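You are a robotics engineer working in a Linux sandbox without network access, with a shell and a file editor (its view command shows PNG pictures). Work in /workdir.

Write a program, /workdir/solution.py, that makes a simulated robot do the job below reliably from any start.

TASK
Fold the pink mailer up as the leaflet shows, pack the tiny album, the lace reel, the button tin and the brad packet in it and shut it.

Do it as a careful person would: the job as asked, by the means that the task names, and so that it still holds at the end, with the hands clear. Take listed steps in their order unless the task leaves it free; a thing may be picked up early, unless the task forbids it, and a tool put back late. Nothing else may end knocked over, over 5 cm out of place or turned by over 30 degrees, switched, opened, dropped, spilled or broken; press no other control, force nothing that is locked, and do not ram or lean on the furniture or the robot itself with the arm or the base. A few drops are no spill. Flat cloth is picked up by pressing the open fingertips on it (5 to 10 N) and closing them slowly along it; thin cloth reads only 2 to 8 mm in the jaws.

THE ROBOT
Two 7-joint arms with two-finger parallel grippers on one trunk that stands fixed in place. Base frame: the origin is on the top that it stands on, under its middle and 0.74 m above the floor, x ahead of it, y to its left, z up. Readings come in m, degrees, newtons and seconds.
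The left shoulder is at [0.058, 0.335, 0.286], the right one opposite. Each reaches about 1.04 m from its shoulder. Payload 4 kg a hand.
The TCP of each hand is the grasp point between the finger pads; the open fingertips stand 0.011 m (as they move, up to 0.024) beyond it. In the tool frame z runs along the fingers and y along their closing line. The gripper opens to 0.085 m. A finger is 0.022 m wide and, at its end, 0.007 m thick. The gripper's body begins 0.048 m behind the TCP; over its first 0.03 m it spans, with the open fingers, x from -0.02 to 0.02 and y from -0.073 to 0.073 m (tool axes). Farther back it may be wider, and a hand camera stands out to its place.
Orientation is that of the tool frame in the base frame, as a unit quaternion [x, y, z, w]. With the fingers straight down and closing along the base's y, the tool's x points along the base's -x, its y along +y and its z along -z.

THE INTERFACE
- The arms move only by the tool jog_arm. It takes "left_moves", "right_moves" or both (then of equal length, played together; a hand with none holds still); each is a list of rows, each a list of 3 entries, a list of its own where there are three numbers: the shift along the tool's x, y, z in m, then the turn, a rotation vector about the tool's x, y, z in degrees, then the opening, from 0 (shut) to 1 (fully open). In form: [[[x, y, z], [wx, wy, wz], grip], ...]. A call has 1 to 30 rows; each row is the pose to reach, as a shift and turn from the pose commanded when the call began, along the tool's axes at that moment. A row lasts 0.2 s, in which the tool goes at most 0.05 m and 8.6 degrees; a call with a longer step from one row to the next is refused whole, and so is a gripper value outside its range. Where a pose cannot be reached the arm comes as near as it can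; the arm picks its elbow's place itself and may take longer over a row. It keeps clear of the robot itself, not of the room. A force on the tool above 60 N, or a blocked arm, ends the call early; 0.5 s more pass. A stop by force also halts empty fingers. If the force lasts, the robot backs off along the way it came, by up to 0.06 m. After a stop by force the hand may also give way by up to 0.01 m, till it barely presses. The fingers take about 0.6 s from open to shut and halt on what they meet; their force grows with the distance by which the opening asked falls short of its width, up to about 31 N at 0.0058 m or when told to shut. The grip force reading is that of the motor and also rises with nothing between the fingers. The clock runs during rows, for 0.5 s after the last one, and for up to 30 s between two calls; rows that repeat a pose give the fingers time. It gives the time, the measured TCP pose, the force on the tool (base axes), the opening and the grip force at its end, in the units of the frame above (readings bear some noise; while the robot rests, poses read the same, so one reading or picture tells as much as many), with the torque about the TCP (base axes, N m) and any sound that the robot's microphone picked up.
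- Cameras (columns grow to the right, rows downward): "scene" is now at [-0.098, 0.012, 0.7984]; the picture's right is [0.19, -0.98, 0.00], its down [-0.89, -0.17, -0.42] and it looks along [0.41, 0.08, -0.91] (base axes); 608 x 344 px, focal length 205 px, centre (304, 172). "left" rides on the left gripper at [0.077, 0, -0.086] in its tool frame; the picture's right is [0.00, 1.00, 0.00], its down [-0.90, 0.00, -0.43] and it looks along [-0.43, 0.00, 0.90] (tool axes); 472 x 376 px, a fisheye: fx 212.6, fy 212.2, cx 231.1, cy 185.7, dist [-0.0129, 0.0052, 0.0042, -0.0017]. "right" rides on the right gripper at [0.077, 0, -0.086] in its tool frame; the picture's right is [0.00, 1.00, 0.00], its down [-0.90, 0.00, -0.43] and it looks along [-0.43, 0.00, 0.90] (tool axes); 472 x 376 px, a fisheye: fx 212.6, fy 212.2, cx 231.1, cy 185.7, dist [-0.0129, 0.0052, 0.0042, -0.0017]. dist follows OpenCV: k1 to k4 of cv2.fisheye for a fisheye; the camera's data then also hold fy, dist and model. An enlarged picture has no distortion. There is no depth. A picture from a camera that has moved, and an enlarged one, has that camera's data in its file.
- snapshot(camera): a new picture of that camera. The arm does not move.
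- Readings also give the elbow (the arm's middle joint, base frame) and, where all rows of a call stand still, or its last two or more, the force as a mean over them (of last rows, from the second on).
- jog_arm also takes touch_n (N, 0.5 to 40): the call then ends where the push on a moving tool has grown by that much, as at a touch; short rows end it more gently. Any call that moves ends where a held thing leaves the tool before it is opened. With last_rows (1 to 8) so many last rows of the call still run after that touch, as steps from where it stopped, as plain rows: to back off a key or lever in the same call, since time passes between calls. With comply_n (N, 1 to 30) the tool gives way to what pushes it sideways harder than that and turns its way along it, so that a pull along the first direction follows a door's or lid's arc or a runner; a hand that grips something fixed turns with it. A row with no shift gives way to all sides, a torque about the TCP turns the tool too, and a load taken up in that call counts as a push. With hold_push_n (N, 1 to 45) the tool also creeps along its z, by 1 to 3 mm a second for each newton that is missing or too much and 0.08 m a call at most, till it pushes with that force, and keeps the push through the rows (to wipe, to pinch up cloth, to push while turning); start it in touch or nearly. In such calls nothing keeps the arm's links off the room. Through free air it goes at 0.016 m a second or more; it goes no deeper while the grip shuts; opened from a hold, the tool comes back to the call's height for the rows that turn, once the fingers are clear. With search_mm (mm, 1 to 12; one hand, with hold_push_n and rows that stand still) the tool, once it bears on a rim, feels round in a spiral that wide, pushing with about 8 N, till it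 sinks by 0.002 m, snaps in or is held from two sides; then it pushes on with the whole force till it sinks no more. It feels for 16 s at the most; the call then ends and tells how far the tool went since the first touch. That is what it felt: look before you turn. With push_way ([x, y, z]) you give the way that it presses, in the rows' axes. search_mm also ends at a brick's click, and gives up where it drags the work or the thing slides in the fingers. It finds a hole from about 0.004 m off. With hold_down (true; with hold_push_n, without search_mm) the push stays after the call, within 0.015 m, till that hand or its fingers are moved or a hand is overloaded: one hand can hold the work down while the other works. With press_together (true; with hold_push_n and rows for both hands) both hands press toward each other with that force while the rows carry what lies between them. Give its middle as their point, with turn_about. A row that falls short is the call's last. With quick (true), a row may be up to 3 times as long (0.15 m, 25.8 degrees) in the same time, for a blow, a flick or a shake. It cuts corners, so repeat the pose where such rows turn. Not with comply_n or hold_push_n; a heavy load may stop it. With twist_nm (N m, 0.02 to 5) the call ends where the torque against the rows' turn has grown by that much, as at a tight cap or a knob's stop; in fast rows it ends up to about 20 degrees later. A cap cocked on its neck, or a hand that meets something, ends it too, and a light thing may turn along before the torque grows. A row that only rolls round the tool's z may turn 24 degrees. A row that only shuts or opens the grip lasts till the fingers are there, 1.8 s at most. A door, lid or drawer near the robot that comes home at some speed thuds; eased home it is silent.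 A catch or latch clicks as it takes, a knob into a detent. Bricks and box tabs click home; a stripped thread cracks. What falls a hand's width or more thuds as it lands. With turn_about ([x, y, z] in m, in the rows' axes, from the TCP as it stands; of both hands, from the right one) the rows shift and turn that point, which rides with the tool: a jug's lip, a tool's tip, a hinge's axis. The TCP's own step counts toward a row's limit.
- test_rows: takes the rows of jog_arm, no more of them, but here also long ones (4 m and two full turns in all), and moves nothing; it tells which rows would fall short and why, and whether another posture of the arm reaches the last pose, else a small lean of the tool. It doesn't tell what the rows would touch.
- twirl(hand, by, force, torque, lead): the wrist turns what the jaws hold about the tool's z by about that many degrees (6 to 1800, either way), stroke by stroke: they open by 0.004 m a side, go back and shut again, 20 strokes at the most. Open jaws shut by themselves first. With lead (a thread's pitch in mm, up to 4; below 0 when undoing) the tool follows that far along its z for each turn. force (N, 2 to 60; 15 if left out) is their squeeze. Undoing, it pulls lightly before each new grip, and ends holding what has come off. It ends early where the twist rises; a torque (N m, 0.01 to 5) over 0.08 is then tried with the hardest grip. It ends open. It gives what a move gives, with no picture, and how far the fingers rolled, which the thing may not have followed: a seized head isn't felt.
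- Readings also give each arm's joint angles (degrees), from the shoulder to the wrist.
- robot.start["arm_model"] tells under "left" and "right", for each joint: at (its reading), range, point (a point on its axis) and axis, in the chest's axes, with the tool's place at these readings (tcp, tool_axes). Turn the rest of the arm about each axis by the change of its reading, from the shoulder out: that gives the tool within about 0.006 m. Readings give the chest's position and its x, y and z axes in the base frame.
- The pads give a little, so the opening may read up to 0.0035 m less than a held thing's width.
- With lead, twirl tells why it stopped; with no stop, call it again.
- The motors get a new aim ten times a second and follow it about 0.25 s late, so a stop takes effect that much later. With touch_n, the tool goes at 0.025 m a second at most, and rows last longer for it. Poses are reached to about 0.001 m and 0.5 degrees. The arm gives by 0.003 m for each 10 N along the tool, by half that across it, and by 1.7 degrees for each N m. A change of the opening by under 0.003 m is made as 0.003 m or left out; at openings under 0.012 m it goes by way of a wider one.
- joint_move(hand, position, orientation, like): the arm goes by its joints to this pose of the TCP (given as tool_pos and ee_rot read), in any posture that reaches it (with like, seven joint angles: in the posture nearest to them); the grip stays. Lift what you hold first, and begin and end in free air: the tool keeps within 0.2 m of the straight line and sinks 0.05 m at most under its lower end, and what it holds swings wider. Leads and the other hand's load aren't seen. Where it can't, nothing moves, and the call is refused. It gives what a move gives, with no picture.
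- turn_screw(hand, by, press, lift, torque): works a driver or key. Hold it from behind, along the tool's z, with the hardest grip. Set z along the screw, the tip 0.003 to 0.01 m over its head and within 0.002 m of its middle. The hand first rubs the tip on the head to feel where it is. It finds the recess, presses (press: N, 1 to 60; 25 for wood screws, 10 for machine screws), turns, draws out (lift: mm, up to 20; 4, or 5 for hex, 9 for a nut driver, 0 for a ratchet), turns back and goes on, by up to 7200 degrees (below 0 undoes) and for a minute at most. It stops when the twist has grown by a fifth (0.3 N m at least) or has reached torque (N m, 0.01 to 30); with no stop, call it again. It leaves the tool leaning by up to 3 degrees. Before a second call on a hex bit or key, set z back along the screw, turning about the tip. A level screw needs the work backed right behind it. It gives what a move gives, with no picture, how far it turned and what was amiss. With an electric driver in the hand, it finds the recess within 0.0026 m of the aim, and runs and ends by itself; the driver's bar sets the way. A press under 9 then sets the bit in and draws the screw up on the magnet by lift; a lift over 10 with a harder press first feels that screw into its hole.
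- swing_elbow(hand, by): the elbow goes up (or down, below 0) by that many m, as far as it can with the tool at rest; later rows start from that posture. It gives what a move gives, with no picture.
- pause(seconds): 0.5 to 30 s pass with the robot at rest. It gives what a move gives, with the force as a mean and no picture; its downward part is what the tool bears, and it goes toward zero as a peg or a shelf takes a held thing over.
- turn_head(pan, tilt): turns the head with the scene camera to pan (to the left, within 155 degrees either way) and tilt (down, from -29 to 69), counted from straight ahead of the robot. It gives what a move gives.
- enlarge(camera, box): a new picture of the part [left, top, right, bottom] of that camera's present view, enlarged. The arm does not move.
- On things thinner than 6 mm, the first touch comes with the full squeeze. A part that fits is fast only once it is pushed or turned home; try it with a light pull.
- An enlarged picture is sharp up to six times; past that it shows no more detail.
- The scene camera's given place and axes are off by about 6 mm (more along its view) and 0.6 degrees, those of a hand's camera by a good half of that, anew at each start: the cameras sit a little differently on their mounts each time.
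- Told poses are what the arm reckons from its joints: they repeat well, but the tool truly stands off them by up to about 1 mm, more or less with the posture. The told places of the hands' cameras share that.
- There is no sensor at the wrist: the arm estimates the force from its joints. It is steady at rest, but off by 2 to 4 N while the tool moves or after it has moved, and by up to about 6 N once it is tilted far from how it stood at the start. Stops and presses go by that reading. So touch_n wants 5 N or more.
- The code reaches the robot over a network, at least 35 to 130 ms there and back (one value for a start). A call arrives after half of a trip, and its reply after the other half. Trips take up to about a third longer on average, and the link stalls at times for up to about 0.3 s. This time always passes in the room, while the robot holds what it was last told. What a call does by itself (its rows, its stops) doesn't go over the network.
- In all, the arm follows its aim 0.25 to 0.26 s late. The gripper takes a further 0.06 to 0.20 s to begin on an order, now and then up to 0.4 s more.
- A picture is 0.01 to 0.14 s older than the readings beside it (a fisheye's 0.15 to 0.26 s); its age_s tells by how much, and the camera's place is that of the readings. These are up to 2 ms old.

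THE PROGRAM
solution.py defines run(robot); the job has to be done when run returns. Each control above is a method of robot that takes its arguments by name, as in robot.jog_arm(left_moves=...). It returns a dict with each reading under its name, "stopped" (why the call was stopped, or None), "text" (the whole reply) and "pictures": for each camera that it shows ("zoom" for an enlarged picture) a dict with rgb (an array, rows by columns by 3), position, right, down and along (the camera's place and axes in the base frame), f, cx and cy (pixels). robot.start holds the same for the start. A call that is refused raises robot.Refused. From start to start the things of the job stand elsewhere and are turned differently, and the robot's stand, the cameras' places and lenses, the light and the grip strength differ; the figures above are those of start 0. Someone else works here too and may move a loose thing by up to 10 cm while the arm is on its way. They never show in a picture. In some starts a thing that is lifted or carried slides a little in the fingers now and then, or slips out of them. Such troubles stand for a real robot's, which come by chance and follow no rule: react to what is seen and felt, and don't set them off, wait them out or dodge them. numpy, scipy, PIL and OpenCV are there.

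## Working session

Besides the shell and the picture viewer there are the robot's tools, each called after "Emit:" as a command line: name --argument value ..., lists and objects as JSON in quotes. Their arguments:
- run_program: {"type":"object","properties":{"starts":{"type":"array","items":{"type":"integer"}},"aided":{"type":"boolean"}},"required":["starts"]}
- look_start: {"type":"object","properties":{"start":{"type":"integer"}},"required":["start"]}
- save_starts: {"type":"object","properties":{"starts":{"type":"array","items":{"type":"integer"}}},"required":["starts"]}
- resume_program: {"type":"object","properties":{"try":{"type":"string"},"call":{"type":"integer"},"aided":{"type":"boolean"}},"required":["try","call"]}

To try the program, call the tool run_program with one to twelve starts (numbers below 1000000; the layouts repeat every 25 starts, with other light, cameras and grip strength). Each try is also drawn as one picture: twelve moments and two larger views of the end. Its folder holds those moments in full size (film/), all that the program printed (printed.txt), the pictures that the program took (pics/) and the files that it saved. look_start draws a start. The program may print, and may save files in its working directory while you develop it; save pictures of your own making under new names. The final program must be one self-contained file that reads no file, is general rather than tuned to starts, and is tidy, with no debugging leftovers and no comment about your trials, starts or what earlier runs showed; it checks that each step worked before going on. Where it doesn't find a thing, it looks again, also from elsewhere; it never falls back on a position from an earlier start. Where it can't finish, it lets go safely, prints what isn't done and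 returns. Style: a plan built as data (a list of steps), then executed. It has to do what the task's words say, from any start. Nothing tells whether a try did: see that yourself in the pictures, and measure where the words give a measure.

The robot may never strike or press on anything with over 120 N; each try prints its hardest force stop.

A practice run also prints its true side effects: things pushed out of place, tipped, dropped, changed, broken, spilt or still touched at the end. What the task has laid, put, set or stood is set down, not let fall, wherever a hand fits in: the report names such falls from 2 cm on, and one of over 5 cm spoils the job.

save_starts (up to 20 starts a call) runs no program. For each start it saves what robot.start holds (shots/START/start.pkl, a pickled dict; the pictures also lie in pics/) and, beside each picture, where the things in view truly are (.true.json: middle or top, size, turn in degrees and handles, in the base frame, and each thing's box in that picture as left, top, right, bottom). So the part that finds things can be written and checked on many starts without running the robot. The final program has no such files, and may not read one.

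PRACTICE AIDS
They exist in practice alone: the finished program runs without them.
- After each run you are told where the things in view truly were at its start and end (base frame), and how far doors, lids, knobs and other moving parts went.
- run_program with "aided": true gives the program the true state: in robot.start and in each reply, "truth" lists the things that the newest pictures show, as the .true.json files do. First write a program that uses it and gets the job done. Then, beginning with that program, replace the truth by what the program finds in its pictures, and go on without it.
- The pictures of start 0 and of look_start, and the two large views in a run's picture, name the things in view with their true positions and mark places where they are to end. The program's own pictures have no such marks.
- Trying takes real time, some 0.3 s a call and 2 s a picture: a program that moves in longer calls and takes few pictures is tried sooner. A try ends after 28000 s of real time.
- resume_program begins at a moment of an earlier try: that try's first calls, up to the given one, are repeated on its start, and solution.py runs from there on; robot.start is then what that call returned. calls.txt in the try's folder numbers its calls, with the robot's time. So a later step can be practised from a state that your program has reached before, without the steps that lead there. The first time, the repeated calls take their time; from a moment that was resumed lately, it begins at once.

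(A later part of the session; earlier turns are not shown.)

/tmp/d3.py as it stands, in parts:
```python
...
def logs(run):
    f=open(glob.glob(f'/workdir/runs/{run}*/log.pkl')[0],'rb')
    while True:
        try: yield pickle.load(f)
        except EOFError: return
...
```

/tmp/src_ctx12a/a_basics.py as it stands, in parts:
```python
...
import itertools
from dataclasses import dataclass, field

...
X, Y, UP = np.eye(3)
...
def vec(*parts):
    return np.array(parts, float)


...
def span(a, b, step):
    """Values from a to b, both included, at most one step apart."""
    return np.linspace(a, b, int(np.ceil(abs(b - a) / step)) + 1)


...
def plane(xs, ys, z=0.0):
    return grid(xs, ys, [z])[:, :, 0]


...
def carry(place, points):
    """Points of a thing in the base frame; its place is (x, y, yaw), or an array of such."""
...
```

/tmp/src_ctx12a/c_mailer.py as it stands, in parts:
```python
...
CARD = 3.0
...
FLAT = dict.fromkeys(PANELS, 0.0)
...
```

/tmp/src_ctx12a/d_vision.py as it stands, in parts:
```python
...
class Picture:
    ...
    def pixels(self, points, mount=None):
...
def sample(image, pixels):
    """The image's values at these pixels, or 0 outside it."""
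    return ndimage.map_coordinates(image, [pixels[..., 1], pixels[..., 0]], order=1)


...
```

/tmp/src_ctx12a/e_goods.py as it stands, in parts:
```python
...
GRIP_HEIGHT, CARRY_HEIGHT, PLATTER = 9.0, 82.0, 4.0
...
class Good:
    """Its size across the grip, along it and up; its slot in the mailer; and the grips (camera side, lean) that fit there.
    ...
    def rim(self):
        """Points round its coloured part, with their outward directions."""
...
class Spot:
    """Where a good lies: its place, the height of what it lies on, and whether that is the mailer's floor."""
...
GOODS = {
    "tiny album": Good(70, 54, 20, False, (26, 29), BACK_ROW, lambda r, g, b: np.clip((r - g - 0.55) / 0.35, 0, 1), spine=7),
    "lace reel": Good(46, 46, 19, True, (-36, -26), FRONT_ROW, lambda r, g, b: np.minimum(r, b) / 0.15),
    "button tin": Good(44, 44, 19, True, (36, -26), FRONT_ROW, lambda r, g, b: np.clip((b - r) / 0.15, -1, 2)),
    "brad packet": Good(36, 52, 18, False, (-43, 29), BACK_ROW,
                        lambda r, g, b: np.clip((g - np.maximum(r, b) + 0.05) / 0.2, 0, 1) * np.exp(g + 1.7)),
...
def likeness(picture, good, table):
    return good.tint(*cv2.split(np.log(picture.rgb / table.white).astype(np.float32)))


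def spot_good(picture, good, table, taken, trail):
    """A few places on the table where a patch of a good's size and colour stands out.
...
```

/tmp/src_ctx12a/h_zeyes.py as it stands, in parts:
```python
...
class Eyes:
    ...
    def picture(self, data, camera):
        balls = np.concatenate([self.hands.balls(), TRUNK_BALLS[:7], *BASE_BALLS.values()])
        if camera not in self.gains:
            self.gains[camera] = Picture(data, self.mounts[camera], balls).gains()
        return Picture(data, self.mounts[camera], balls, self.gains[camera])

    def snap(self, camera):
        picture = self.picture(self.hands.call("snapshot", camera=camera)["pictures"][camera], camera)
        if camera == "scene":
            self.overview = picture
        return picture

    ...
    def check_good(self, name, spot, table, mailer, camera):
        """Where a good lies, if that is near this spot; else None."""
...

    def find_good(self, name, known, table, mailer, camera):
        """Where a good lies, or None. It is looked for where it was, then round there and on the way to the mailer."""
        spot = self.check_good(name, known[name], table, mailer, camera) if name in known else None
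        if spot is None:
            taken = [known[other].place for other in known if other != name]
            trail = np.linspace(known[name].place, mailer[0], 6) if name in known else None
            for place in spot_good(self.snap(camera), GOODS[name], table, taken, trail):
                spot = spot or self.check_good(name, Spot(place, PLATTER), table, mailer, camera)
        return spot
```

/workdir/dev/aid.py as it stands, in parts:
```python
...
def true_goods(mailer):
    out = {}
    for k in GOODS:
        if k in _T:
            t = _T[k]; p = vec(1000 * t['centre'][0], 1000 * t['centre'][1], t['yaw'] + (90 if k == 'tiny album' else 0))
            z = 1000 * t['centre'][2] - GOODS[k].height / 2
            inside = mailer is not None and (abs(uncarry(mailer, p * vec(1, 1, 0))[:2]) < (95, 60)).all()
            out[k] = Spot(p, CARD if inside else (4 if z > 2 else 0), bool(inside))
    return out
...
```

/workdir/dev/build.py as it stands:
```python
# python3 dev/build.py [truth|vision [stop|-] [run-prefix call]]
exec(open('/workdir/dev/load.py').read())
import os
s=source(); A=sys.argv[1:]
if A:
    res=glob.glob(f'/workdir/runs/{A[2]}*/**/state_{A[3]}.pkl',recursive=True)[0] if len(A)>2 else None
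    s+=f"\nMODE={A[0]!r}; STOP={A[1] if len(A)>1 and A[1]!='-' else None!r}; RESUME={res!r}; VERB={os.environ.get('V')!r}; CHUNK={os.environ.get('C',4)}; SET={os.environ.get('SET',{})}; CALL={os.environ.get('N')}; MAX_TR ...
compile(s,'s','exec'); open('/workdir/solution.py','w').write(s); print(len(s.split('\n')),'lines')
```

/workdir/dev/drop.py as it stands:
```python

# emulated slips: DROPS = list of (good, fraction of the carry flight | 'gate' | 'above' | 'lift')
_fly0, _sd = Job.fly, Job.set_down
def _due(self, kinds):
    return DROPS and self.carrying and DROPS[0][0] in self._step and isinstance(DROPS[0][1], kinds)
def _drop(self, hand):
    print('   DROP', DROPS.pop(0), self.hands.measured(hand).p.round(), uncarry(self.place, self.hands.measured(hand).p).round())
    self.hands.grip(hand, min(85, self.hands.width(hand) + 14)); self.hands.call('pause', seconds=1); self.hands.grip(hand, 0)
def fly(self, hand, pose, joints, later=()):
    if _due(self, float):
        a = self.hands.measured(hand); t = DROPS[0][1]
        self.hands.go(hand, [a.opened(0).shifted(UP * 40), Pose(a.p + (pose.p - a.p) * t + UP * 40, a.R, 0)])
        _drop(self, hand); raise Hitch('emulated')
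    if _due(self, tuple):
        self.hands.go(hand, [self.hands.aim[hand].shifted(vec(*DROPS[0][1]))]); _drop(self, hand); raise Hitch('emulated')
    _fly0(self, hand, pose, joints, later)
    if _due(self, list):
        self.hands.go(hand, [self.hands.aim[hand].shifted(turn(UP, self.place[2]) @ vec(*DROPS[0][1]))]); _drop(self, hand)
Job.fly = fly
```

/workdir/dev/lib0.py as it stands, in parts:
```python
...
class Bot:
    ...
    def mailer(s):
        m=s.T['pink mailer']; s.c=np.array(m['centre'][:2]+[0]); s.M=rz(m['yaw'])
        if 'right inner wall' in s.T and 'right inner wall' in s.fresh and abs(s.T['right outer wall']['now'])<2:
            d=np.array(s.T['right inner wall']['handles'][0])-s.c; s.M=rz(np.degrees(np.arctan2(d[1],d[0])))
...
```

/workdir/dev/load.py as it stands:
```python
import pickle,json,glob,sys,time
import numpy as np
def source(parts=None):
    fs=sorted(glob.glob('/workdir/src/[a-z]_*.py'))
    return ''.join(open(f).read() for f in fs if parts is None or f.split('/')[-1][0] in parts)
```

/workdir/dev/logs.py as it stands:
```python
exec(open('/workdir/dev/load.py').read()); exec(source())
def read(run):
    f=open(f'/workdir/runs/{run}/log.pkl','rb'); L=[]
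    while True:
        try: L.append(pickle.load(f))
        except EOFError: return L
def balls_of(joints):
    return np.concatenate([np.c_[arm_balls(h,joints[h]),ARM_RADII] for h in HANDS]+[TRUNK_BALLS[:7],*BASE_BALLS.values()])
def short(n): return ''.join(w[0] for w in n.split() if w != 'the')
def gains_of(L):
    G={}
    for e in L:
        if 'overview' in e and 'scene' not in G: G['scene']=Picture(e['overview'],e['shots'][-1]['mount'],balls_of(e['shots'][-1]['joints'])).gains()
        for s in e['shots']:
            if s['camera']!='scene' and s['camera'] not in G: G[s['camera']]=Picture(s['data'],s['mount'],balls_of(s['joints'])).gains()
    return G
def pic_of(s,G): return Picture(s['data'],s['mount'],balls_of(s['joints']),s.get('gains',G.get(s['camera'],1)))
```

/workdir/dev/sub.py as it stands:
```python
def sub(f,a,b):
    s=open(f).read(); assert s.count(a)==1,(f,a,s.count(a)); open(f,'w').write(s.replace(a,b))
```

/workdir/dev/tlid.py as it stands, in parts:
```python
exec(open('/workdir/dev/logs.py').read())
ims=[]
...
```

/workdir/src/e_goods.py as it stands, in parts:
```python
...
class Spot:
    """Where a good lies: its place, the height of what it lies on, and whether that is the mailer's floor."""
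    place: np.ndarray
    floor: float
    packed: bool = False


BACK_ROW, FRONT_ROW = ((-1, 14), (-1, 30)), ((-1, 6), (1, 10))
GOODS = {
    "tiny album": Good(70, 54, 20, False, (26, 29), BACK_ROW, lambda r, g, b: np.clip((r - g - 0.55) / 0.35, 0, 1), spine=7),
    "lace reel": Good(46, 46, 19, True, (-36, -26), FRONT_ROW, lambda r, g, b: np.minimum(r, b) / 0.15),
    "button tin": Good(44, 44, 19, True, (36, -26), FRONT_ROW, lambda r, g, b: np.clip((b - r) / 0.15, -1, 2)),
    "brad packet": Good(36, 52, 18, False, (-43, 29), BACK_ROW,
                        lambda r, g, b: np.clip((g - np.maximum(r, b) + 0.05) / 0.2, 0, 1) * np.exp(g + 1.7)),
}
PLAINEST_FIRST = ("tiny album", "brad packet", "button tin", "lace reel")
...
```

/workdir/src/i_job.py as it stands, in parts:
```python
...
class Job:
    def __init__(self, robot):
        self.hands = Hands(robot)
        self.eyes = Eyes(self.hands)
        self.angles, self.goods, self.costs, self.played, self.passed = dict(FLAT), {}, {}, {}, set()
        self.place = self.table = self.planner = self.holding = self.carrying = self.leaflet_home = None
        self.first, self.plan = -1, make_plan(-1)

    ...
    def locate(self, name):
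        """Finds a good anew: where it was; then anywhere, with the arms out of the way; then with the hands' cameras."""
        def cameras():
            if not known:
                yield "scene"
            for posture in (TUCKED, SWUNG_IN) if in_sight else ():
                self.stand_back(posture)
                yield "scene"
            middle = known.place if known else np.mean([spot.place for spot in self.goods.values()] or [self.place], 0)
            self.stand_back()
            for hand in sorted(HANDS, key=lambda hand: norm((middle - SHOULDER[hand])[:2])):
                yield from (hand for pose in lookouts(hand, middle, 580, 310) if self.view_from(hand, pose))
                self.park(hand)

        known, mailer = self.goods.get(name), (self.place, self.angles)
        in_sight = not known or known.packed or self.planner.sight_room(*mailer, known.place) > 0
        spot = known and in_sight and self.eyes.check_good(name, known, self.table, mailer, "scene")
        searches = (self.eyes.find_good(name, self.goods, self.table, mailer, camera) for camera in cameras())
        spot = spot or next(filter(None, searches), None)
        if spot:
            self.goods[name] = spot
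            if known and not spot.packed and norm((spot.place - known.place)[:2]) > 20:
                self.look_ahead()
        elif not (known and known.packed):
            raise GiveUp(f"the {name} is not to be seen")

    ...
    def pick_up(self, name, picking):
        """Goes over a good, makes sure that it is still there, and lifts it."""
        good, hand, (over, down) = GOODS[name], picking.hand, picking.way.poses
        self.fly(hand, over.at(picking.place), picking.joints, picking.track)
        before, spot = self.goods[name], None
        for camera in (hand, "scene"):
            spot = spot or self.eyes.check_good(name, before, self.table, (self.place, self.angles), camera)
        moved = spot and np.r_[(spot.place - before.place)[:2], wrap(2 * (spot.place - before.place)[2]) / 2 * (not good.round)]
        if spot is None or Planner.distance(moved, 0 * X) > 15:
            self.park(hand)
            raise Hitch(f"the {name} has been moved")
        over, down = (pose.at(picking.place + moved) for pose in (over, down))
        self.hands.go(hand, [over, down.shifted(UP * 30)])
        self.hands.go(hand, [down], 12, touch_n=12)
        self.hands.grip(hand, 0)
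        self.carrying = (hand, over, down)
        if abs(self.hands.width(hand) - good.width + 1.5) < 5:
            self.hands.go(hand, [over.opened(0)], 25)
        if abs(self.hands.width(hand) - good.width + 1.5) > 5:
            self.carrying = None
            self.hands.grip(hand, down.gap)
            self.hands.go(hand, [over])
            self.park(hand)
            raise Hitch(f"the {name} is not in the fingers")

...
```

View /workdir/pics/s.png

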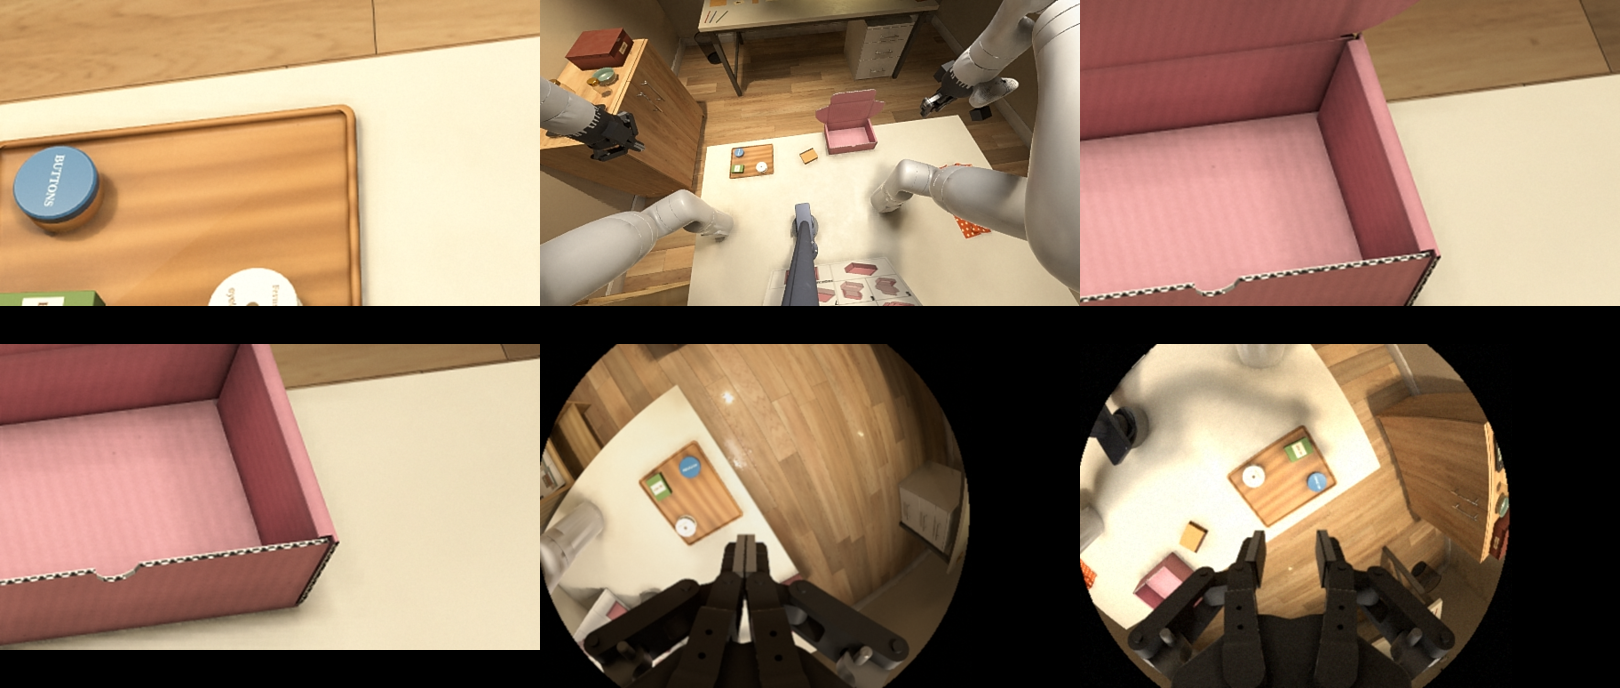

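```bash
cd /workdir; cat > /tmp/t1.py <<'E'
exec(open('/workdir/dev/logs.py').read())
L=read('113_start269'); G=gains_of(L)
for e in L:
    if e['kind']!='good': continue
    for s in e['shots']:
        t=s['truth'].get('tiny album')
        if not t: continue
        p=pic_of(s,G); c=1000*np.array(t['centre']); c[2]+=10
        px=p.pixels(c+plane(span(-10,10,4),span(-10,10,4)).reshape(-1,3))
        col=np.array([np.median(sample(p.rgb[...,k],px)) for k in range(3)])
        pl=np.array([np.median(sample(p.rgb[...,k],p.pixels(vec(330,199,4)+plane(span(-10,10,4),span(-10,10,4)).reshape(-1,3)))) for k in range(3)])
        print(s['n'],s['camera'],c.round(),np.log(col/e['white']+1e-3).round(2),np.log(pl/e['white']+1e-3).round(2))
E
python3 /tmp/t1.py; cat /tmp/dryall.txt
```

```text
270 scene [369. 149.  24.] [-0.13 -1.21 -1.57] [-0.16 -0.44 -0.78]
275 left [369. 149.  24.] [-0.44 -1.51 -1.83] [-0.29 -0.62 -1.05]
285 scene [309. -57.  20.] [-6.91 -6.91 -6.91] [-0.26 -0.56 -0.94]
288 scene [309. -57.  20.] [-6.91 -6.91 -6.91] [-0.15 -0.44 -0.83]
289 scene [309. -57.  20.] [-0.03 -0.24 -0.62] [-0.09 -0.38 -0.77]
290 scene [309. -57.  20.] [-6.91 -6.91 -6.91] [-6.91 -6.91 -6.91]
291 scene [309. -57.  20.] [-6.91 -6.91 -6.91] [-6.91 -6.91 -6.91]
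292 scene [309. -57.  20.] [-6.91 -6.91 -6.91] [-6.91 -6.91 -6.91]
293 scene [309. -57.  20.] [-6.91 -6.91 -6.91] [-6.91 -6.91 -6.91]
296 scene [309. -57.  20.] [-6.91 -6.91 -6.91] [-0.14 -0.44 -0.83]
297 scene [309. -57.  20.] [-0.06 -0.28 -0.69] [-0.1  -0.39 -0.77]
298 scene [309. -57.  20.] [-6.91 -6.91 -6.91] [-6.91 -6.91 -6.91]
299 scene [309. -57.  20.] [-6.91 -6.91 -6.91] [-6.91 -6.91 -6.91]
300 scene [309. -57.  20.] [-6.91 -6.91 -6.91] [-6.91 -6.91 -6.91]
301 scene [309. -57.  20.] [-6.91 -6.91 -6.91] [-6.91 -6.91 -6.91]
305 left [309. -57.  20.] [-1.9  -2.07 -2.24] [-0.17 -0.42 -0.7 ]
306 left [309. -57.  20.] [-2.06 -2.24 -2.42] [-0.28 -0.53 -0.81]
308 left [309. -57.  20.] [-0.24 -0.44 -0.81] [-0.52 -0.81 -1.12]
309 left [309. -57.  20.] [-0.16 -0.36 -0.73] [-0.44 -0.72 -1.03]
310 left [309. -57.  20.] [-0.2  -0.41 -0.78] [-0.48 -0.76 -1.07]
311 left [309. -57.  20.] [-0.15 -0.35 -0.72] [-0.43 -0.71 -1.02]
312 left [309. -57.  20.] [-0.24 -0.44 -0.81] [-0.52 -0.8  -1.11]
313 left [309. -57.  20.] [-0.24 -0.44 -0.81] [-0.52 -0.8  -1.11]
315 left [309. -57.  20.] [-0.21 -0.42 -0.8 ] [-0.29 -0.56 -0.89]
316 left [309. -57.  20.] [-0.23 -0.44 -0.82] [-0.31 -0.59 -0.92]
319 right [309. -57.  20.] [-0.01 -0.15 -0.51] [-0.02 -0.26 -0.56]
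320 right [309. -57.  20.] [-0.01 -0.19 -0.55] [-0.06 -0.31 -0.61]
321 right [309. -57.  20.] [-0.01 -0.17 -0.53] [-0.05 -0.3  -0.58]
322 right [309. -57.  20.] [-0.01 -0.15 -0.52] [-0.03 -0.27 -0.56]
323 right [309. -57.  20.] [-0.01 -0.2  -0.56] [-0.07 -0.32 -0.61]
324 right [309. -57.  20.] [-0.06 -0.26 -0.62] [-0.12 -0.38 -0.67]
326 right [309. -57.  20.] [-0.01 -0.19 -0.57] [-0.17 -0.43 -0.73]
327 right [309. -57.  20.] [-0.01 -0.2  -0.58] [-0.17 -0.44 -0.75]
328 right [309. -57.  20.] [-0.01 -0.23 -0.61] [-0.21 -0.48 -0.78]
329 right [309. -57.  20.] [-0.01 -0.22 -0.61] [-0.2  -0.47 -0.77]
330 right [309. -57.  20.] [-0.01 -0.22 -0.61] [-0.2  -0.47 -0.77]
331 right [309. -57.  20.] [-0.02 -0.24 -0.63] [-0.23 -0.49 -0.8 ]
333 right [309. -57.  20.] [-0.11 -0.31 -0.68] [-0.26 -0.55 -0.91]
334 right [309. -57.  20.] [-0.03 -0.23 -0.6 ] [-0.17 -0.46 -0.82]
335 right [309. -57.  20.] [-0.01 -0.21 -0.57] [-0.15 -0.43 -0.8 ]
336 right [309. -57.  20.] [-0.01 -0.21 -0.58] [-0.15 -0.44 -0.8 ]
337 right [309. -57.  20.] [-0.01 -0.21 -0.58] [-0.15 -0.43 -0.8 ]
338 right [309. -57.  20.] [-0.05 -0.25 -0.62] [-0.19 -0.49 -0.85]
```

```bash
cd /workdir; cat /tmp/dryall.txt; pgrep -f fake.py | wc -l; grep -n "tint\|likeness\|Spot(\|spot_good" src/*.py dev/fake.py dev/aid.py | cut -c1-200
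```

```text
2
src/d_vision.py:27:        """What the colours must be multiplied by for the table, the brightest thing round the robot, to have its usual tint."""
src/e_goods.py:10:    `tint` tells from log colours, relative to the table's, how much a pixel is like its top, without the `spine` if it has one.
src/e_goods.py:18:    tint: callable
src/e_goods.py:56:def likeness(picture, good, table):
src/e_goods.py:57:    return good.tint(*cv2.split(np.log(picture.rgb / table.white).astype(np.float32)))
src/e_goods.py:60:def spot_good(picture, good, table, taken, trail):
src/e_goods.py:67:    like, clear = sample(likeness(picture, good, table), pixels), sample(picture.clear, pixels) > 0.5
src/e_goods.py:91:    like, (rim, out) = likeness(picture, good, table), good.rim()
src/h_zeyes.py:133:            spot = Spot(spot.place, CARD if packed else PLATTER * (np.mean(sample(picture.warm, round_it) > table.woody) > 0.3), packed)
src/h_zeyes.py:135:        return None if place is None else Spot(place, spot.floor, spot.packed)
src/h_zeyes.py:143:            for place in spot_good(self.snap(camera), GOODS[name], table, taken, trail):
src/h_zeyes.py:144:                spot = spot or self.check_good(name, Spot(place, PLATTER), table, mailer, camera)
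src/i_job.py:372:                self.goods[name] = Spot(carry(self.place, vec(*good.slot, 0)) + UP * self.place[2], CARD, True)
dev/fake.py:48:    e.find_good=lambda k,known,table,mailer,camera: known.get(k) or Spot(pl(T[k])+UP*(90 if k=='tiny album' else 0),4)
dev/fake.py:54:        e.find_good=lambda k,known,table,mailer,camera: known.get(k) or Spot(**S['goods'][k])
dev/aid.py:43:            out[k] = Spot(p, CARD if inside else (4 if z > 2 else 0), bool(inside))
dev/aid.py:131:        self.place, self.angles, self.goods = s['place'], s['angles'], {k: Spot(**v) for k, v in s['goods'].items()}
```

```bash
cd /workdir/src; rm -rf /tmp/src_ctx13a; cp -r /workdir/src /tmp/src_ctx13a; python3 - <<'E'
exec(open('/workdir/dev/sub.py').read())
sub('e_goods.py','''    `tint` tells from log colours, relative to the table's, how much a pixel is like its top, without the `spine` if it has one.
''','''    `tints` tell from log colours, relative to the table's, how much a pixel is like its top and, if that differs, its
    underside; a `spine` is left out.
''')
sub('e_goods.py','    tint: callable\n','    tints: tuple\n')
sub('e_goods.py','''    """Where a good lies: its place, the height of what it lies on, and whether that is the mailer's floor."""
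    place: np.ndarray
    floor: float
    packed: bool = False
''','''    """Where a good lies: its place, the height of what it lies on, whether that is the mailer's floor, and which face is up."""
    place: np.ndarray
    floor: float
    packed: bool = False
    face: int = 0
''')
sub('e_goods.py','''    "tiny album": Good(70, 54, 20, False, (26, 29), BACK_ROW, lambda r, g, b: np.clip((r - g - 0.55) / 0.35, 0, 1), spine=7),
    "lace reel": Good(46, 46, 19, True, (-36, -26), FRONT_ROW, lambda r, g, b: np.minimum(r, b) / 0.15),
    "button tin": Good(44, 44, 19, True, (36, -26), FRONT_ROW, lambda r, g, b: np.clip((b - r) / 0.15, -1, 2)),
    "brad packet": Good(36, 52, 18, False, (-43, 29), BACK_ROW,
                        lambda r, g, b: np.clip((g - np.maximum(r, b) + 0.05) / 0.2, 0, 1) * np.exp(g + 1.7)),
''','''    "tiny album": Good(70, 54, 20, False, (26, 29), BACK_ROW, (red, ochre), spine=7),
    "lace reel": Good(46, 46, 19, True, (-36, -26), FRONT_ROW, (white,)),
    "button tin": Good(44, 44, 19, True, (36, -26), FRONT_ROW, (blue, grey)),
    "brad packet": Good(36, 52, 18, False, (-43, 29), BACK_ROW, (green,)),
''')
sub('e_goods.py','''BACK_ROW, FRONT_ROW = ''','''TINTS = {
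    "red": lambda r, g, b: np.clip((r - g - 0.55) / 0.35, 0, 1),
    "ochre": lambda r, g, b: np.clip((g - b) / 0.36, 0, 0.85),
    "white": lambda r, g, b: np.minimum(r, b) / 0.15,
    "blue": lambda r, g, b: np.clip((b - r) / 0.15, -1, 2),
    "grey": lambda r, g, b: np.clip(-g / 0.3, 0, 1) * (abs(b - r) < 0.25),
    "green": lambda r, g, b: np.clip((g - np.maximum(r, b) + 0.05) / 0.2, 0, 1) * np.exp(g + 1.7),
}
BACK_ROW, FRONT_ROW = ''')
sub('e_goods.py','(red, ochre)','("red", "ochre")')
sub('e_goods.py','(white,)','("white",)')
sub('e_goods.py','(blue, grey)','("blue", "grey")')
sub('e_goods.py','(green,)','("green",)')
sub('e_goods.py','''    `tints` tell from log colours, relative to the table's, how much a pixel is like its top and, if that differs, its
    underside; a `spine` is left out.
''','''    `faces` are the tints of its top and, if that differs, of its underside; they leave out the `spine` if it has one.
''')
sub('e_goods.py','    tints: tuple\n','    faces: tuple\n')
sub('e_goods.py','''def likeness(picture, good, table):
    return good.tint(*cv2.split(np.log(picture.rgb / table.white).astype(np.float32)))
''','''def likeness(picture, tint, table):
    """How much each pixel has a tint, judged by its log colours relative to the table's."""
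    return TINTS[tint](*cv2.split(np.log(picture.rgb / table.white).astype(np.float32)))
''')
sub('e_goods.py','def spot_good(picture, good, table, taken, trail):','def spot_good(picture, good, face, table, taken, trail):')
sub('e_goods.py','sample(likeness(picture, good, table), pixels)','sample(likeness(picture, good.faces[face], table), pixels)')
sub('e_goods.py','like, (rim, out) = likeness(picture, good, table), good.rim()','like, (rim, out) = likeness(picture, good.faces[spot.face], table), good.rim()')
sub('h_zeyes.py','''            spot = Spot(spot.place, CARD if packed else PLATTER * (np.mean(sample(picture.warm, round_it) > table.woody) > 0.3), packed)
''','''            floor = CARD if packed else PLATTER * (np.mean(sample(picture.warm, round_it) > table.woody) > 0.3)
            spot = replace(spot, floor=floor, packed=packed)
''')
sub('h_zeyes.py','return None if place is None else Spot(place, spot.floor, spot.packed)','return None if place is None else replace(spot, place=place)')
sub('h_zeyes.py','''    def find_good(self, name, known, table, mailer, camera):
        """Where a good lies, or None. It is looked for where it was, then round there and on the way to the mailer."""
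''','''    def find_good(self, name, known, table, mailer, camera, dropped):
        """Where a good lies, or None. It is looked for where it was, then round there and on the way to the mailer.

        One that was dropped may lie either way up.
        """
''')
sub('h_zeyes.py','''            for place in spot_good(self.snap(camera), GOODS[name], table, taken, trail):
                spot = spot or self.check_good(name, Spot(place, PLATTER), table, mailer, camera)
''','''            picture = self.snap(camera)
            for face in range(len(GOODS[name].faces) if dropped else 1):
                for place in spot_good(picture, GOODS[name], face, table, taken, trail):
                    spot = spot or self.check_good(name, Spot(place, PLATTER, face=face), table, mailer, camera)
''')
sub('a_basics.py','from dataclasses import dataclass, field','from dataclasses import dataclass, field, replace')
sub('i_job.py','''self.goods[name] = Spot(carry(self.place, vec(*good.slot, 0)) + UP * self.place[2], CARD, True)''','''self.goods[name] = Spot(carry(self.place, vec(*good.slot, 0)) + UP * self.place[2], CARD, True, self.goods[name].face)''')
sub('i_job.py','''self.eyes.find_good(name, self.goods, self.table, mailer, camera) for''','''self.eyes.find_good(name, self.goods, self.table, mailer, camera, name in self.lifted) for''')
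sub('i_job.py','''        self.angles, self.goods, self.costs, self.played, self.passed = dict(FLAT), {}, {}, {}, set()
''','''        self.angles, self.goods, self.costs, self.played = dict(FLAT), {}, {}, {}
        self.passed, self.lifted = set(), set()
''')
sub('i_job.py','''        self.carrying = (hand, over, down)
''','''        self.carrying = (hand, over, down)
        self.lifted.add(name)
''')
sub('h_zeyes.py','camera, dropped):','camera, lifted):')
sub('h_zeyes.py','One that was dropped may lie either way up.','One that has been lifted may have fallen, and lie either way up.')
sub('h_zeyes.py','if dropped else 1','if lifted else 1')
E
sed -i 's/lambda k,known,table,mailer,camera:/lambda k,known,table,mailer,camera,lifted:/' /workdir/dev/fake.py; cat /tmp/dryall.txt
```

```text
(no output)
```

```bash
cd /workdir; T=5 python3 dev/build.py vision "bend" 112_start269 260; echo "DROPS=[('album',0.62),('reel',(-25,40,0)),('tin',0.55),('packet',[0,0,0])]" >> solution.py; cat dev/drop.py >> solution.py; cat /tmp/dryall.txt
```

```text
2407 lines
```

Emit:
resume_program --try "112_start269" --call 260 --aided true

```text
start 269: the program ran to its end; ended at 1062 s after 278 calls; force stops 0; side effects: swap brads was dropped, not set down; brad packet was let fall 5 cm into its place; picture: runs/116_start269/film.png
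truly, at the start (base frame, m): pink mailer middle [0.214, -0.178, 0.002], turned 79.0 degrees; tiny album middle [0.369, 0.149, 0.014], turned -178.0 degrees; pink mailer inside top [0.21, -0.177, 0.003], turned 79.0 degrees; lace reel middle [0.284, 0.149, 0.014], turned 179.0 degrees; button tin middle [0.37, 0.249, 0.014], turned 171.0 degrees; brad packet middle [0.288, 0.249, 0.013], turned 175.0 degrees; pink mailer right front ear middle [0.336, -0.065, 0.002], turned to -0.0 degrees (shut 90.0, open 0.0); wooden goods platter middle [0.33, 0.199, 0.005], turned 179.0 degrees; pink mailer front wall middle [0.311, -0.197, 0.002], turned to 0.0 degrees (shut 90.0, open 0.0); pink mailer right outer wall middle [0.241, -0.04, 0.002], turned to 0.0 degrees (shut 90.0, open 0.0); pink mailer right wall top middle [0.248, -0.005, 0.002], turned to 0.0 degrees (shut 90.0, open 0.0); pink mailer right inner wall middle [0.255, 0.03, 0.002], turned to 0.0 degrees (shut 90.0, open 0.0); pink mailer left front ear middle [0.284, -0.329, 0.002], turned to -0.0 degrees (shut 90.0, open 0.0); pink mailer right back ear middle [0.144, -0.027, 0.002], turned to 0.0 degrees (shut 90.0, open 0.0)
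truly, at the end (base frame, m): pink mailer middle [0.372, -0.261, 0.002], turned -90.0 degrees; tiny album middle [0.409, -0.287, 0.013], turned -180.0 degrees; pink mailer inside top [0.376, -0.261, 0.003], turned -90.0 degrees; lace reel middle [0.346, -0.226, 0.013], turned 111.0 degrees; button tin middle [0.347, -0.297, 0.013], turned 175.0 degrees; brad packet middle [0.332, -0.218, 0.047], turned 90.0 degrees; pink mailer tuck flap middle [0.441, -0.261, 0.225], turned to -0.0 degrees (shut 90.0, open 0.0); pink mailer right lid wing middle [0.44, -0.382, 0.133], turned to 0.0 degrees (shut 90.0, open 0.0); pink mailer lid middle [0.44, -0.261, 0.132], turned to 0.1 degrees (shut 90.0, open 0.0); pink mailer right wall top middle [0.372, -0.366, 0.066], turned to 92.8 degrees (shut 90.0, open 0.0); pink mailer right inner wall middle [0.372, -0.362, 0.034], turned to 86.5 degrees (shut 90.0, open 0.0); pink mailer left lid wing middle [0.44, -0.139, 0.133], turned to 0.9 degrees (shut 90.0, open 0.0); pink mailer back wall middle [0.439, -0.261, 0.034], turned to 89.5 degrees (shut 90.0, open 0.0); pink mailer front wall middle [0.306, -0.261, 0.034], turned to 90.1 degrees (shut 90.0, open 0.0); pink mailer left wall top middle [0.372, -0.155, 0.067], turned to 88.9 degrees (shut 90.0, open 0.0); pink mailer left back ear middle [0.409, -0.156, 0.033], turned to 89.6 degrees (shut 90.0, open 0.0)
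truly, parts that move: pink mailer right front ear turns from 90 (shut) to 0 (open) degrees: -0 at the start, -0 to -0 on the way, -0 at the end; pink mailer front wall turns from 90 (shut) to 0 (open) degrees: 0 at the start, 0 to 90.1 on the way, 90.1 at the end; pink mailer right outer wall turns from 90 (shut) to 0 (open) degrees: 0 at the start, 0 to 89.6 on the way, 89.6 at the end; pink mailer right wall top turns from 90 (shut) to 0 (open) degrees: 0 at the start, 0 to 92.9 on the way, 92.8 at the end; pink mailer right inner wall turns from 90 (shut) to 0 (open) degrees: 0 at the start, 0 to 86.5 on the way, 86.5 at the end; pink mailer left front ear turns from 90 (shut) to 0 (open) degrees: -0 at the start, -0 to 89.6 on the way, 89.6 at the end; pink mailer right back ear turns from 90 (shut) to 0 (open) degrees: 0 at the start, 0 to 89.6 on the way, 89.6 at the end; pink mailer left inner wall turns from 90 (shut) to 0 (open) degrees: 90.3 at the start, 90.3 to 90.4 on the way, 90.4 at the end
od 376 tiny album scene not seen
   good 377 tiny album scene not seen
   good 382 tiny album right error [2.  5.9 1.5]
#332 t=817 pack the tiny album True [0.1 5.8] 0
   DROP ('reel', (-25, 40, 0)) [258. 204. 113.] [-464. -118.  113.]
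#383 t=842 pack the lace reel False [-391.4  -66.3] 86
pack the lace reel: emulated
   good 396 lace reel scene not seen
   good 399 lace reel scene not seen
   stopped 416 jog_arm stopped in row 5 (right hand): the force on the tool changed by as much as was asked; the commanded pose now lies on the row's line, as far along as the tool go
#401 t=894 pack the lace reel True [ 1.2 -2.4] 21
   DROP ('tin', 0.55) [349. -46. 160.] [-215.  -26.  160.]
   heard 434 thud
#425 t=920 pack the button tin False [-558.9   24.1] 79
pack the button tin: emulated
   good 438 button tin scene not seen
   good 441 button tin scene not seen
#443 t=972 pack the button tin True [ 0.2 -1.3] 85
   DROP ('packet', [0, 0, 0]) [ 319. -218.  123.] [-43. -55. 123.]
   good 484 brad packet scene not seen
   good 487 brad packet scene not seen
   good 489 brad packet scene not seen
   good 490 brad packet scene not seen
   good 491 brad packet scene not seen
   good 492 brad packet scene not seen
   good 495 brad packet scene not seen
   good 497 brad packet scene not seen
   good 498 brad packet scene not seen
   good 499 brad packet scene not seen
   good 500 brad packet scene not seen
   good 504 brad packet left not seen
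   good 506 brad packet left not seen
   good 507 brad packet left not seen
   good 508 brad packet left not seen
   good 509 brad packet left not seen
   good 511 brad packet left not seen
   good 513 brad packet left not seen
   good 514 brad packet left not seen
   good 515 brad packet left not seen
   good 516 brad packet left not seen
   good 518 brad packet left not seen
   good 520 brad packet left not seen
   good 521 brad packet left not seen
   good 522 brad packet left not seen
   good 523 brad packet left not seen
   good 526 brad packet right not seen
   good 528 brad packet right not seen
   good 529 brad packet right not seen
   good 530 brad packet right not seen
   good 531 brad packet right not seen
   good 534 brad packet right not seen
   good 536 brad packet right error [  4.  -44.8  27.4]
#466 t=1052 pack the brad packet False [  0.2 -71.5] 0
Stopped: no place was found from which to pack the brad packet.
Not done: pack the brad packet; bend the tuck; fold the left wing in; fold the right wing in; shut the lid
```

```bash
cd /workdir; (nohup bash dev/dryall.sh > /tmp/dryall.txt 2>&1 &); cat src/b_arm.py src/c_mailer.py
```

```text
# ---------------------------------------------------------------- the arms

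HANDS = ("left", "right")
OTHER = {"left": "right", "right": "left"}
SHOULDER = {"left": vec(60, 330, 286), "right": vec(60, -330, 286)}
MIRROR = {"left": vec(-1, 1, 1, 1, 1, 1, 1), "right": vec(1, 1, -1, 1, -1, 1, -1)}
JOINT_LIMIT = vec(175, 126, 175, 145, 175, 117, 175)
UPPER_ARM, FOREARM, HAND = 421.0, 314.0, 309.5
FULL_GAP = 85.0
PARKED, TUCKED, SWUNG_IN = vec(-15, 0, 0, 95, 0, 70, 0), vec(-25, -28, 0, 112, 0, 85, 0), vec(15, 15, 0, 70, 0, 70, 0)

# Balls (x, y, z, radius) that fill a hand, in its tool frame, and the robot's fixed parts, in the base frame.
HAND_BALLS = np.array([(0, 0, 8, 14), (0, 0, -20, 24), (0, 46, -52, 22), (0, -46, -52, 22), (0, 0, -70, 30),
                       (-38, 0, -98, 24), (79, 0, -98, 24), (52, 24, -152, 26), (52, -24, -152, 26),
                       (0, 0, -120, 40), (0, 0, -180, 44), (0, 0, -245, 46), (0, 0, -HAND, 54)], float)
ARM_RADII = np.r_[HAND_BALLS[:, 3], 46, 44, 46, 58, 52, 50, 50]
TRUNK_BALLS = np.array([(10 - z / 4, 0, z, 48 - z / 25) for z in range(40, 760, 60)] + [(-120, 0, 820, 90)], float)
BASE_BALLS = {hand: np.array([(60, SHOULDER[hand][1], z, 55) for z in (40, 100, 160, 220, 286)], float) for hand in HANDS}


def elbow_for(hand, wrist, swivel=0.0):
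    """The elbow's place, swung this far from the top about the line from shoulder to wrist."""
    line = wrist - SHOULDER[hand]
    reach, way = norm(line)[..., None], unit(line)
    along = np.clip((UPPER_ARM ** 2 - FOREARM ** 2 + reach ** 2) / (2 * reach), 1 - UPPER_ARM, UPPER_ARM - 1)
    top = unit(UP - way * way[..., 2:])
    side = top * cos(swivel) + np.cross(way, top) * sin(swivel)
    return SHOULDER[hand] + way * along + side * np.sqrt(UPPER_ARM ** 2 - along ** 2)


def euler_zyz(R, flip):
    a, b, c = np.degrees([np.arctan2(R[1, 2], R[0, 2]), np.arccos(np.clip(R[2, 2], -1, 1)), np.arctan2(R[2, 1], -R[2, 0])])
    return wrap(vec(a + 180, -b, c + 180) if flip else vec(a, b, c))


def joints_for(hand, pose, swivel=0.0, flip=False):
    wrist = pose.p - pose.R[:, 2] * HAND
    elbow = elbow_for(hand, wrist, swivel)
    upper, fore = unit(elbow - SHOULDER[hand]), unit(wrist - elbow)
    hinge = unit(np.cross(upper, fore))
    shoulder, forearm = (np.column_stack([np.cross(hinge, link), hinge, link]) for link in (upper, fore))
    first = min(euler_zyz(shoulder, False), euler_zyz(shoulder, True), key=lambda a: abs(a[2]))
    last = euler_zyz(forearm.T @ pose.R * [-1, -1, 1], flip)
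    return np.r_[first, np.degrees(np.arccos(upper @ fore)), last] * MIRROR[hand]


def postures_for(hand, pose):
    return np.array([joints_for(hand, pose, swivel, flip) for flip in (False, True) for swivel in range(-60, 61, 15)])


def chain(hand, joints):
    """The places of the joints and the TCP, the joints' axes and the tool's axes, for arrays of joint angles."""
    c, s = (f(joints * MIRROR[hand])[..., None] for f in (cos, sin))
    x, y, z, p = (np.broadcast_to(v, joints.shape[:-1] + (3,)) for v in (X, Y, UP, SHOULDER[hand]))
    places, axes = [p], []
    for i, link in enumerate((0, 0, UPPER_ARM, 0, FOREARM, 0, HAND)):
        ci, si = c[..., i, :], s[..., i, :]
        axes.append((y if i % 2 else z) * MIRROR[hand][i])
        if i % 2:
            z, x = ci * z + si * x, ci * x - si * z
        else:
            x, y = ci * x + si * y, ci * y - si * x
        places.append(places[-1] + z * link)
    return np.stack(places, -2), np.stack(axes, -2), np.stack([-x, -y, z], -1)


def follow(hand, joints, rows):
    """The joint angles (posture, row, joint) as the robot jogs through rows with the least joint motion."""
    track = []
    for pose in rows:
        for share in (0.5, 1, 1):
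            places, axes, R = chain(hand, joints)
            miss = np.c_[(pose.p - places[:, 7]) / 1000, Rotation.from_matrix(pose.R @ R.transpose(0, 2, 1)).as_rotvec()]
            Jt = np.concatenate([np.cross(axes, places[:, 7:] - places[:, :7]) / 1000, axes], -1)
            push = np.linalg.solve(Jt.transpose(0, 2, 1) @ Jt + 1e-4 * np.eye(6), miss[..., None] * share)
            joints = joints + np.degrees(Jt @ push)[..., 0]
        track.append(joints)
    return np.stack(track, 1)


def arm_balls(hand, joints):
    """The middles of the balls, of sizes ARM_RADII, that fill an arm."""
    places, _, R = chain(hand, joints)
    elbow, wrist, tcp = (places[..., i, None, :] for i in (3, 5, 7))
    return np.concatenate([tcp + np.einsum("...ij,nj->...ni", R, HAND_BALLS[:, :3]),
                           wrist + (elbow - wrist) * vec(0.25, 0.5, 0.75, 1)[:, None],
                           elbow + (SHOULDER[hand] - elbow) * vec(0.2, 0.45, 0.7)[:, None]], -2)


def gaps(middles, radii, others, other_radii):
    """The least gap between two sets of balls; leading axes broadcast."""
    return (norm(middles[..., :, None, :] - others[..., None, :, :]) - radii[:, None] - other_radii).min((-1, -2))


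def self_room(hand, joints):
    """How far an arm is from its joints' stops (3 mm a degree) and from the robot's fixed parts."""
    balls = arm_balls(hand, joints)
    fixed, own = np.r_[TRUNK_BALLS, BASE_BALLS[OTHER[hand]]], BASE_BALLS[hand]
    return np.min([3 * (JOINT_LIMIT - abs(joints)).min(-1), 3 * (abs(joints[..., 3]) - 20),
                   gaps(balls, ARM_RADII, fixed[:, :3], fixed[:, 3]),
                   gaps(balls[..., :-5, :], ARM_RADII[:-5], own[:, :3], own[:, 3])], 0)


def posture_unease(joints):
    """A small cost for a swung elbow and a turned-over wrist, which take long to get to, and a straight wrist, which drifts."""
    return abs(joints[..., 2]) / 10 + np.maximum(abs(joints[..., 4]) - 80, 0) / 6 + np.maximum(22 - abs(joints[..., 5]), 0)


def rough_arm(hand, tcp, fingers):
    """For arrays of TCPs and finger directions: a quick self_room with the elbow on top, and balls of 48 mm along the arm."""
    wrist = tcp - fingers * HAND
    elbow = elbow_for(hand, wrist)
    reach = norm(wrist - SHOULDER[hand])
    bend = np.degrees(np.arccos(np.clip((unit(wrist - elbow) * fingers).sum(-1), -1, 1)))
    balls = np.stack([tcp - fingers * 170, wrist, (wrist + elbow) / 2, elbow], -2)
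    posts = [norm(balls[..., :3, :2]).min(-1) - 98] + [norm(balls[..., :2, :2] - s[:2]).min(-1) - 110 for s in SHOULDER.values()]
    return np.min([reach - 250, 2 * (718 - reach), 3 * (116 - bend)] + posts, 0), balls


# ---------------------------------------------------------------- the mailer

CARD = 3.0


def both_halves(half):
    return half + [(-x, y) for x, y in half[::-1]]


def make_panels():
    """For each panel: the panel it hangs on, a point of its crease, the way it lies from there, and its flat outline."""
    panels = {
        "floor": (None, (0, 0), Y, both_halves([(108.4, -66.5), (108.4, 66.5)])),
        "front wall": ("floor", (0, -66.5), -Y,
                       both_halves([(106.5, -66.5), (106.5, -131.5), (11, -131.5), (8, -124), (1, -121)])),
        "back wall": ("floor", (0, 66.5), Y, both_halves([(106.5, 66.5), (106.5, 131.5)])),
        "lid": ("back wall", (0, 131.5), Y, both_halves([(98.5, 131.5), (98.5, 262)])),
        "tuck": ("lid", (0, 261.2), Y, both_halves([(93, 261.2), (93, 300), (90, 311), (82, 318.5), (71, 321.5)])),
    }
    ear = [(105, 69.5), (165, 69.5), (168.3, 73), (168.3, 113.5), (144, 127), (105, 130)]
    wing = [(97, 134), (107, 136), (117, 140.5), (129, 151), (141, 166.5), (153.7, 189.5), (153.7, 236), (97, 256.5)]
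    for s, side in SIDES.items():
        for name, parent, crease, outline in (
                ("front ear", "front wall", 105, [(x, -y) for x, y in ear]),
                ("back ear", "back wall", 105, ear),
                ("outer wall", "floor", 108.4, [(108.4, -68), (173.2, -68), (173.2, 68), (108.4, 68)]),
                ("wall top", side + " outer wall", 173.2, [(173.2, -64), (180, -64), (180, 64), (173.2, 64)]),
                ("inner wall", side + " wall top", 180, [(180, -64), (244.5, -61), (244.5, 61), (180, 64)]),
                ("wing", "lid", 97, wing)):
            panels[f"{side} {name}"] = (parent, (s * crease, 0), s * X, [(s * x, y) for x, y in outline])
    return panels


def rim_of(outline, step=7.0):
    """Points along an outline, counter-clockwise, with their outward directions; corners have none."""
    corners = flat_points(outline)
    if np.cross(corners, np.roll(corners, -1, 0))[:, 2].sum() < 0:
        corners = corners[::-1]
    points, outward = [], []
    for a, b in zip(corners, np.roll(corners, -1, 0)):
        for t in span(0, 1, step / norm(b - a))[:-1]:
            points.append(a + (b - a) * t)
            outward.append(np.cross(unit(b - a), UP) * (t > 0))
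    return np.array(points), np.array(outward)


def face_of(outline, step=18.0):
    """Points spread over the inside of an outline."""
    outline = np.float32(outline)
    points = plane(*(span(a + 3, b - 3, step) for a, b in zip(outline.min(0), outline.max(0)))).reshape(-1, 3)
    return points[[cv2.pointPolygonTest(outline, (x, y), True) > 2 for x, y, _ in points]]


PANELS = make_panels()
RIMS = {name: rim_of(panel[3]) for name, panel in PANELS.items()}
FACES = {name: face_of(panel[3]) for name, panel in PANELS.items()}
HINGES = np.array([np.cross(panel[2], UP) for panel in PANELS.values()])
FLAT = dict.fromkeys(PANELS, 0.0)


def swing_range(name):
    """The angles at which a panel can be met."""
    return {"ear": (-72, 124), "wing": (-28, 124), "tuck": (-8, 120), "lid": (-16, 92)}.get(name.split()[-1], (-2, 114))


def folded(angles):
    """The turns and the shifts, one for each panel, that bring its flat points to their place in the mailer's frame."""
    folds = Rotation.from_rotvec(HINGES * np.radians([angles[name] for name in PANELS])[:, None]).as_matrix()
    frames = {None: (np.eye(3), UP * CARD / 2)}
    for fold, (name, (parent, crease, _, _)) in zip(folds, PANELS.items()):
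        (R, t), crease = frames[parent], vec(*crease, 0)
        frames[name] = (R @ fold, t + R @ (crease - fold @ crease))
    return tuple(np.array([frames[name][k] for name in PANELS]) for k in (0, 1))


def cloud(angles, names=PANELS):
    """Points all over the named panels, in the mailer's frame."""
    return np.concatenate([FACES[name] @ R.T + t for R, t, name in zip(*folded(angles), PANELS) if name in names])


def outline_cloud(angles):
    return np.concatenate([RIMS[name][0][::4] @ R.T + t for R, t, name in zip(*folded(angles), PANELS)])
```

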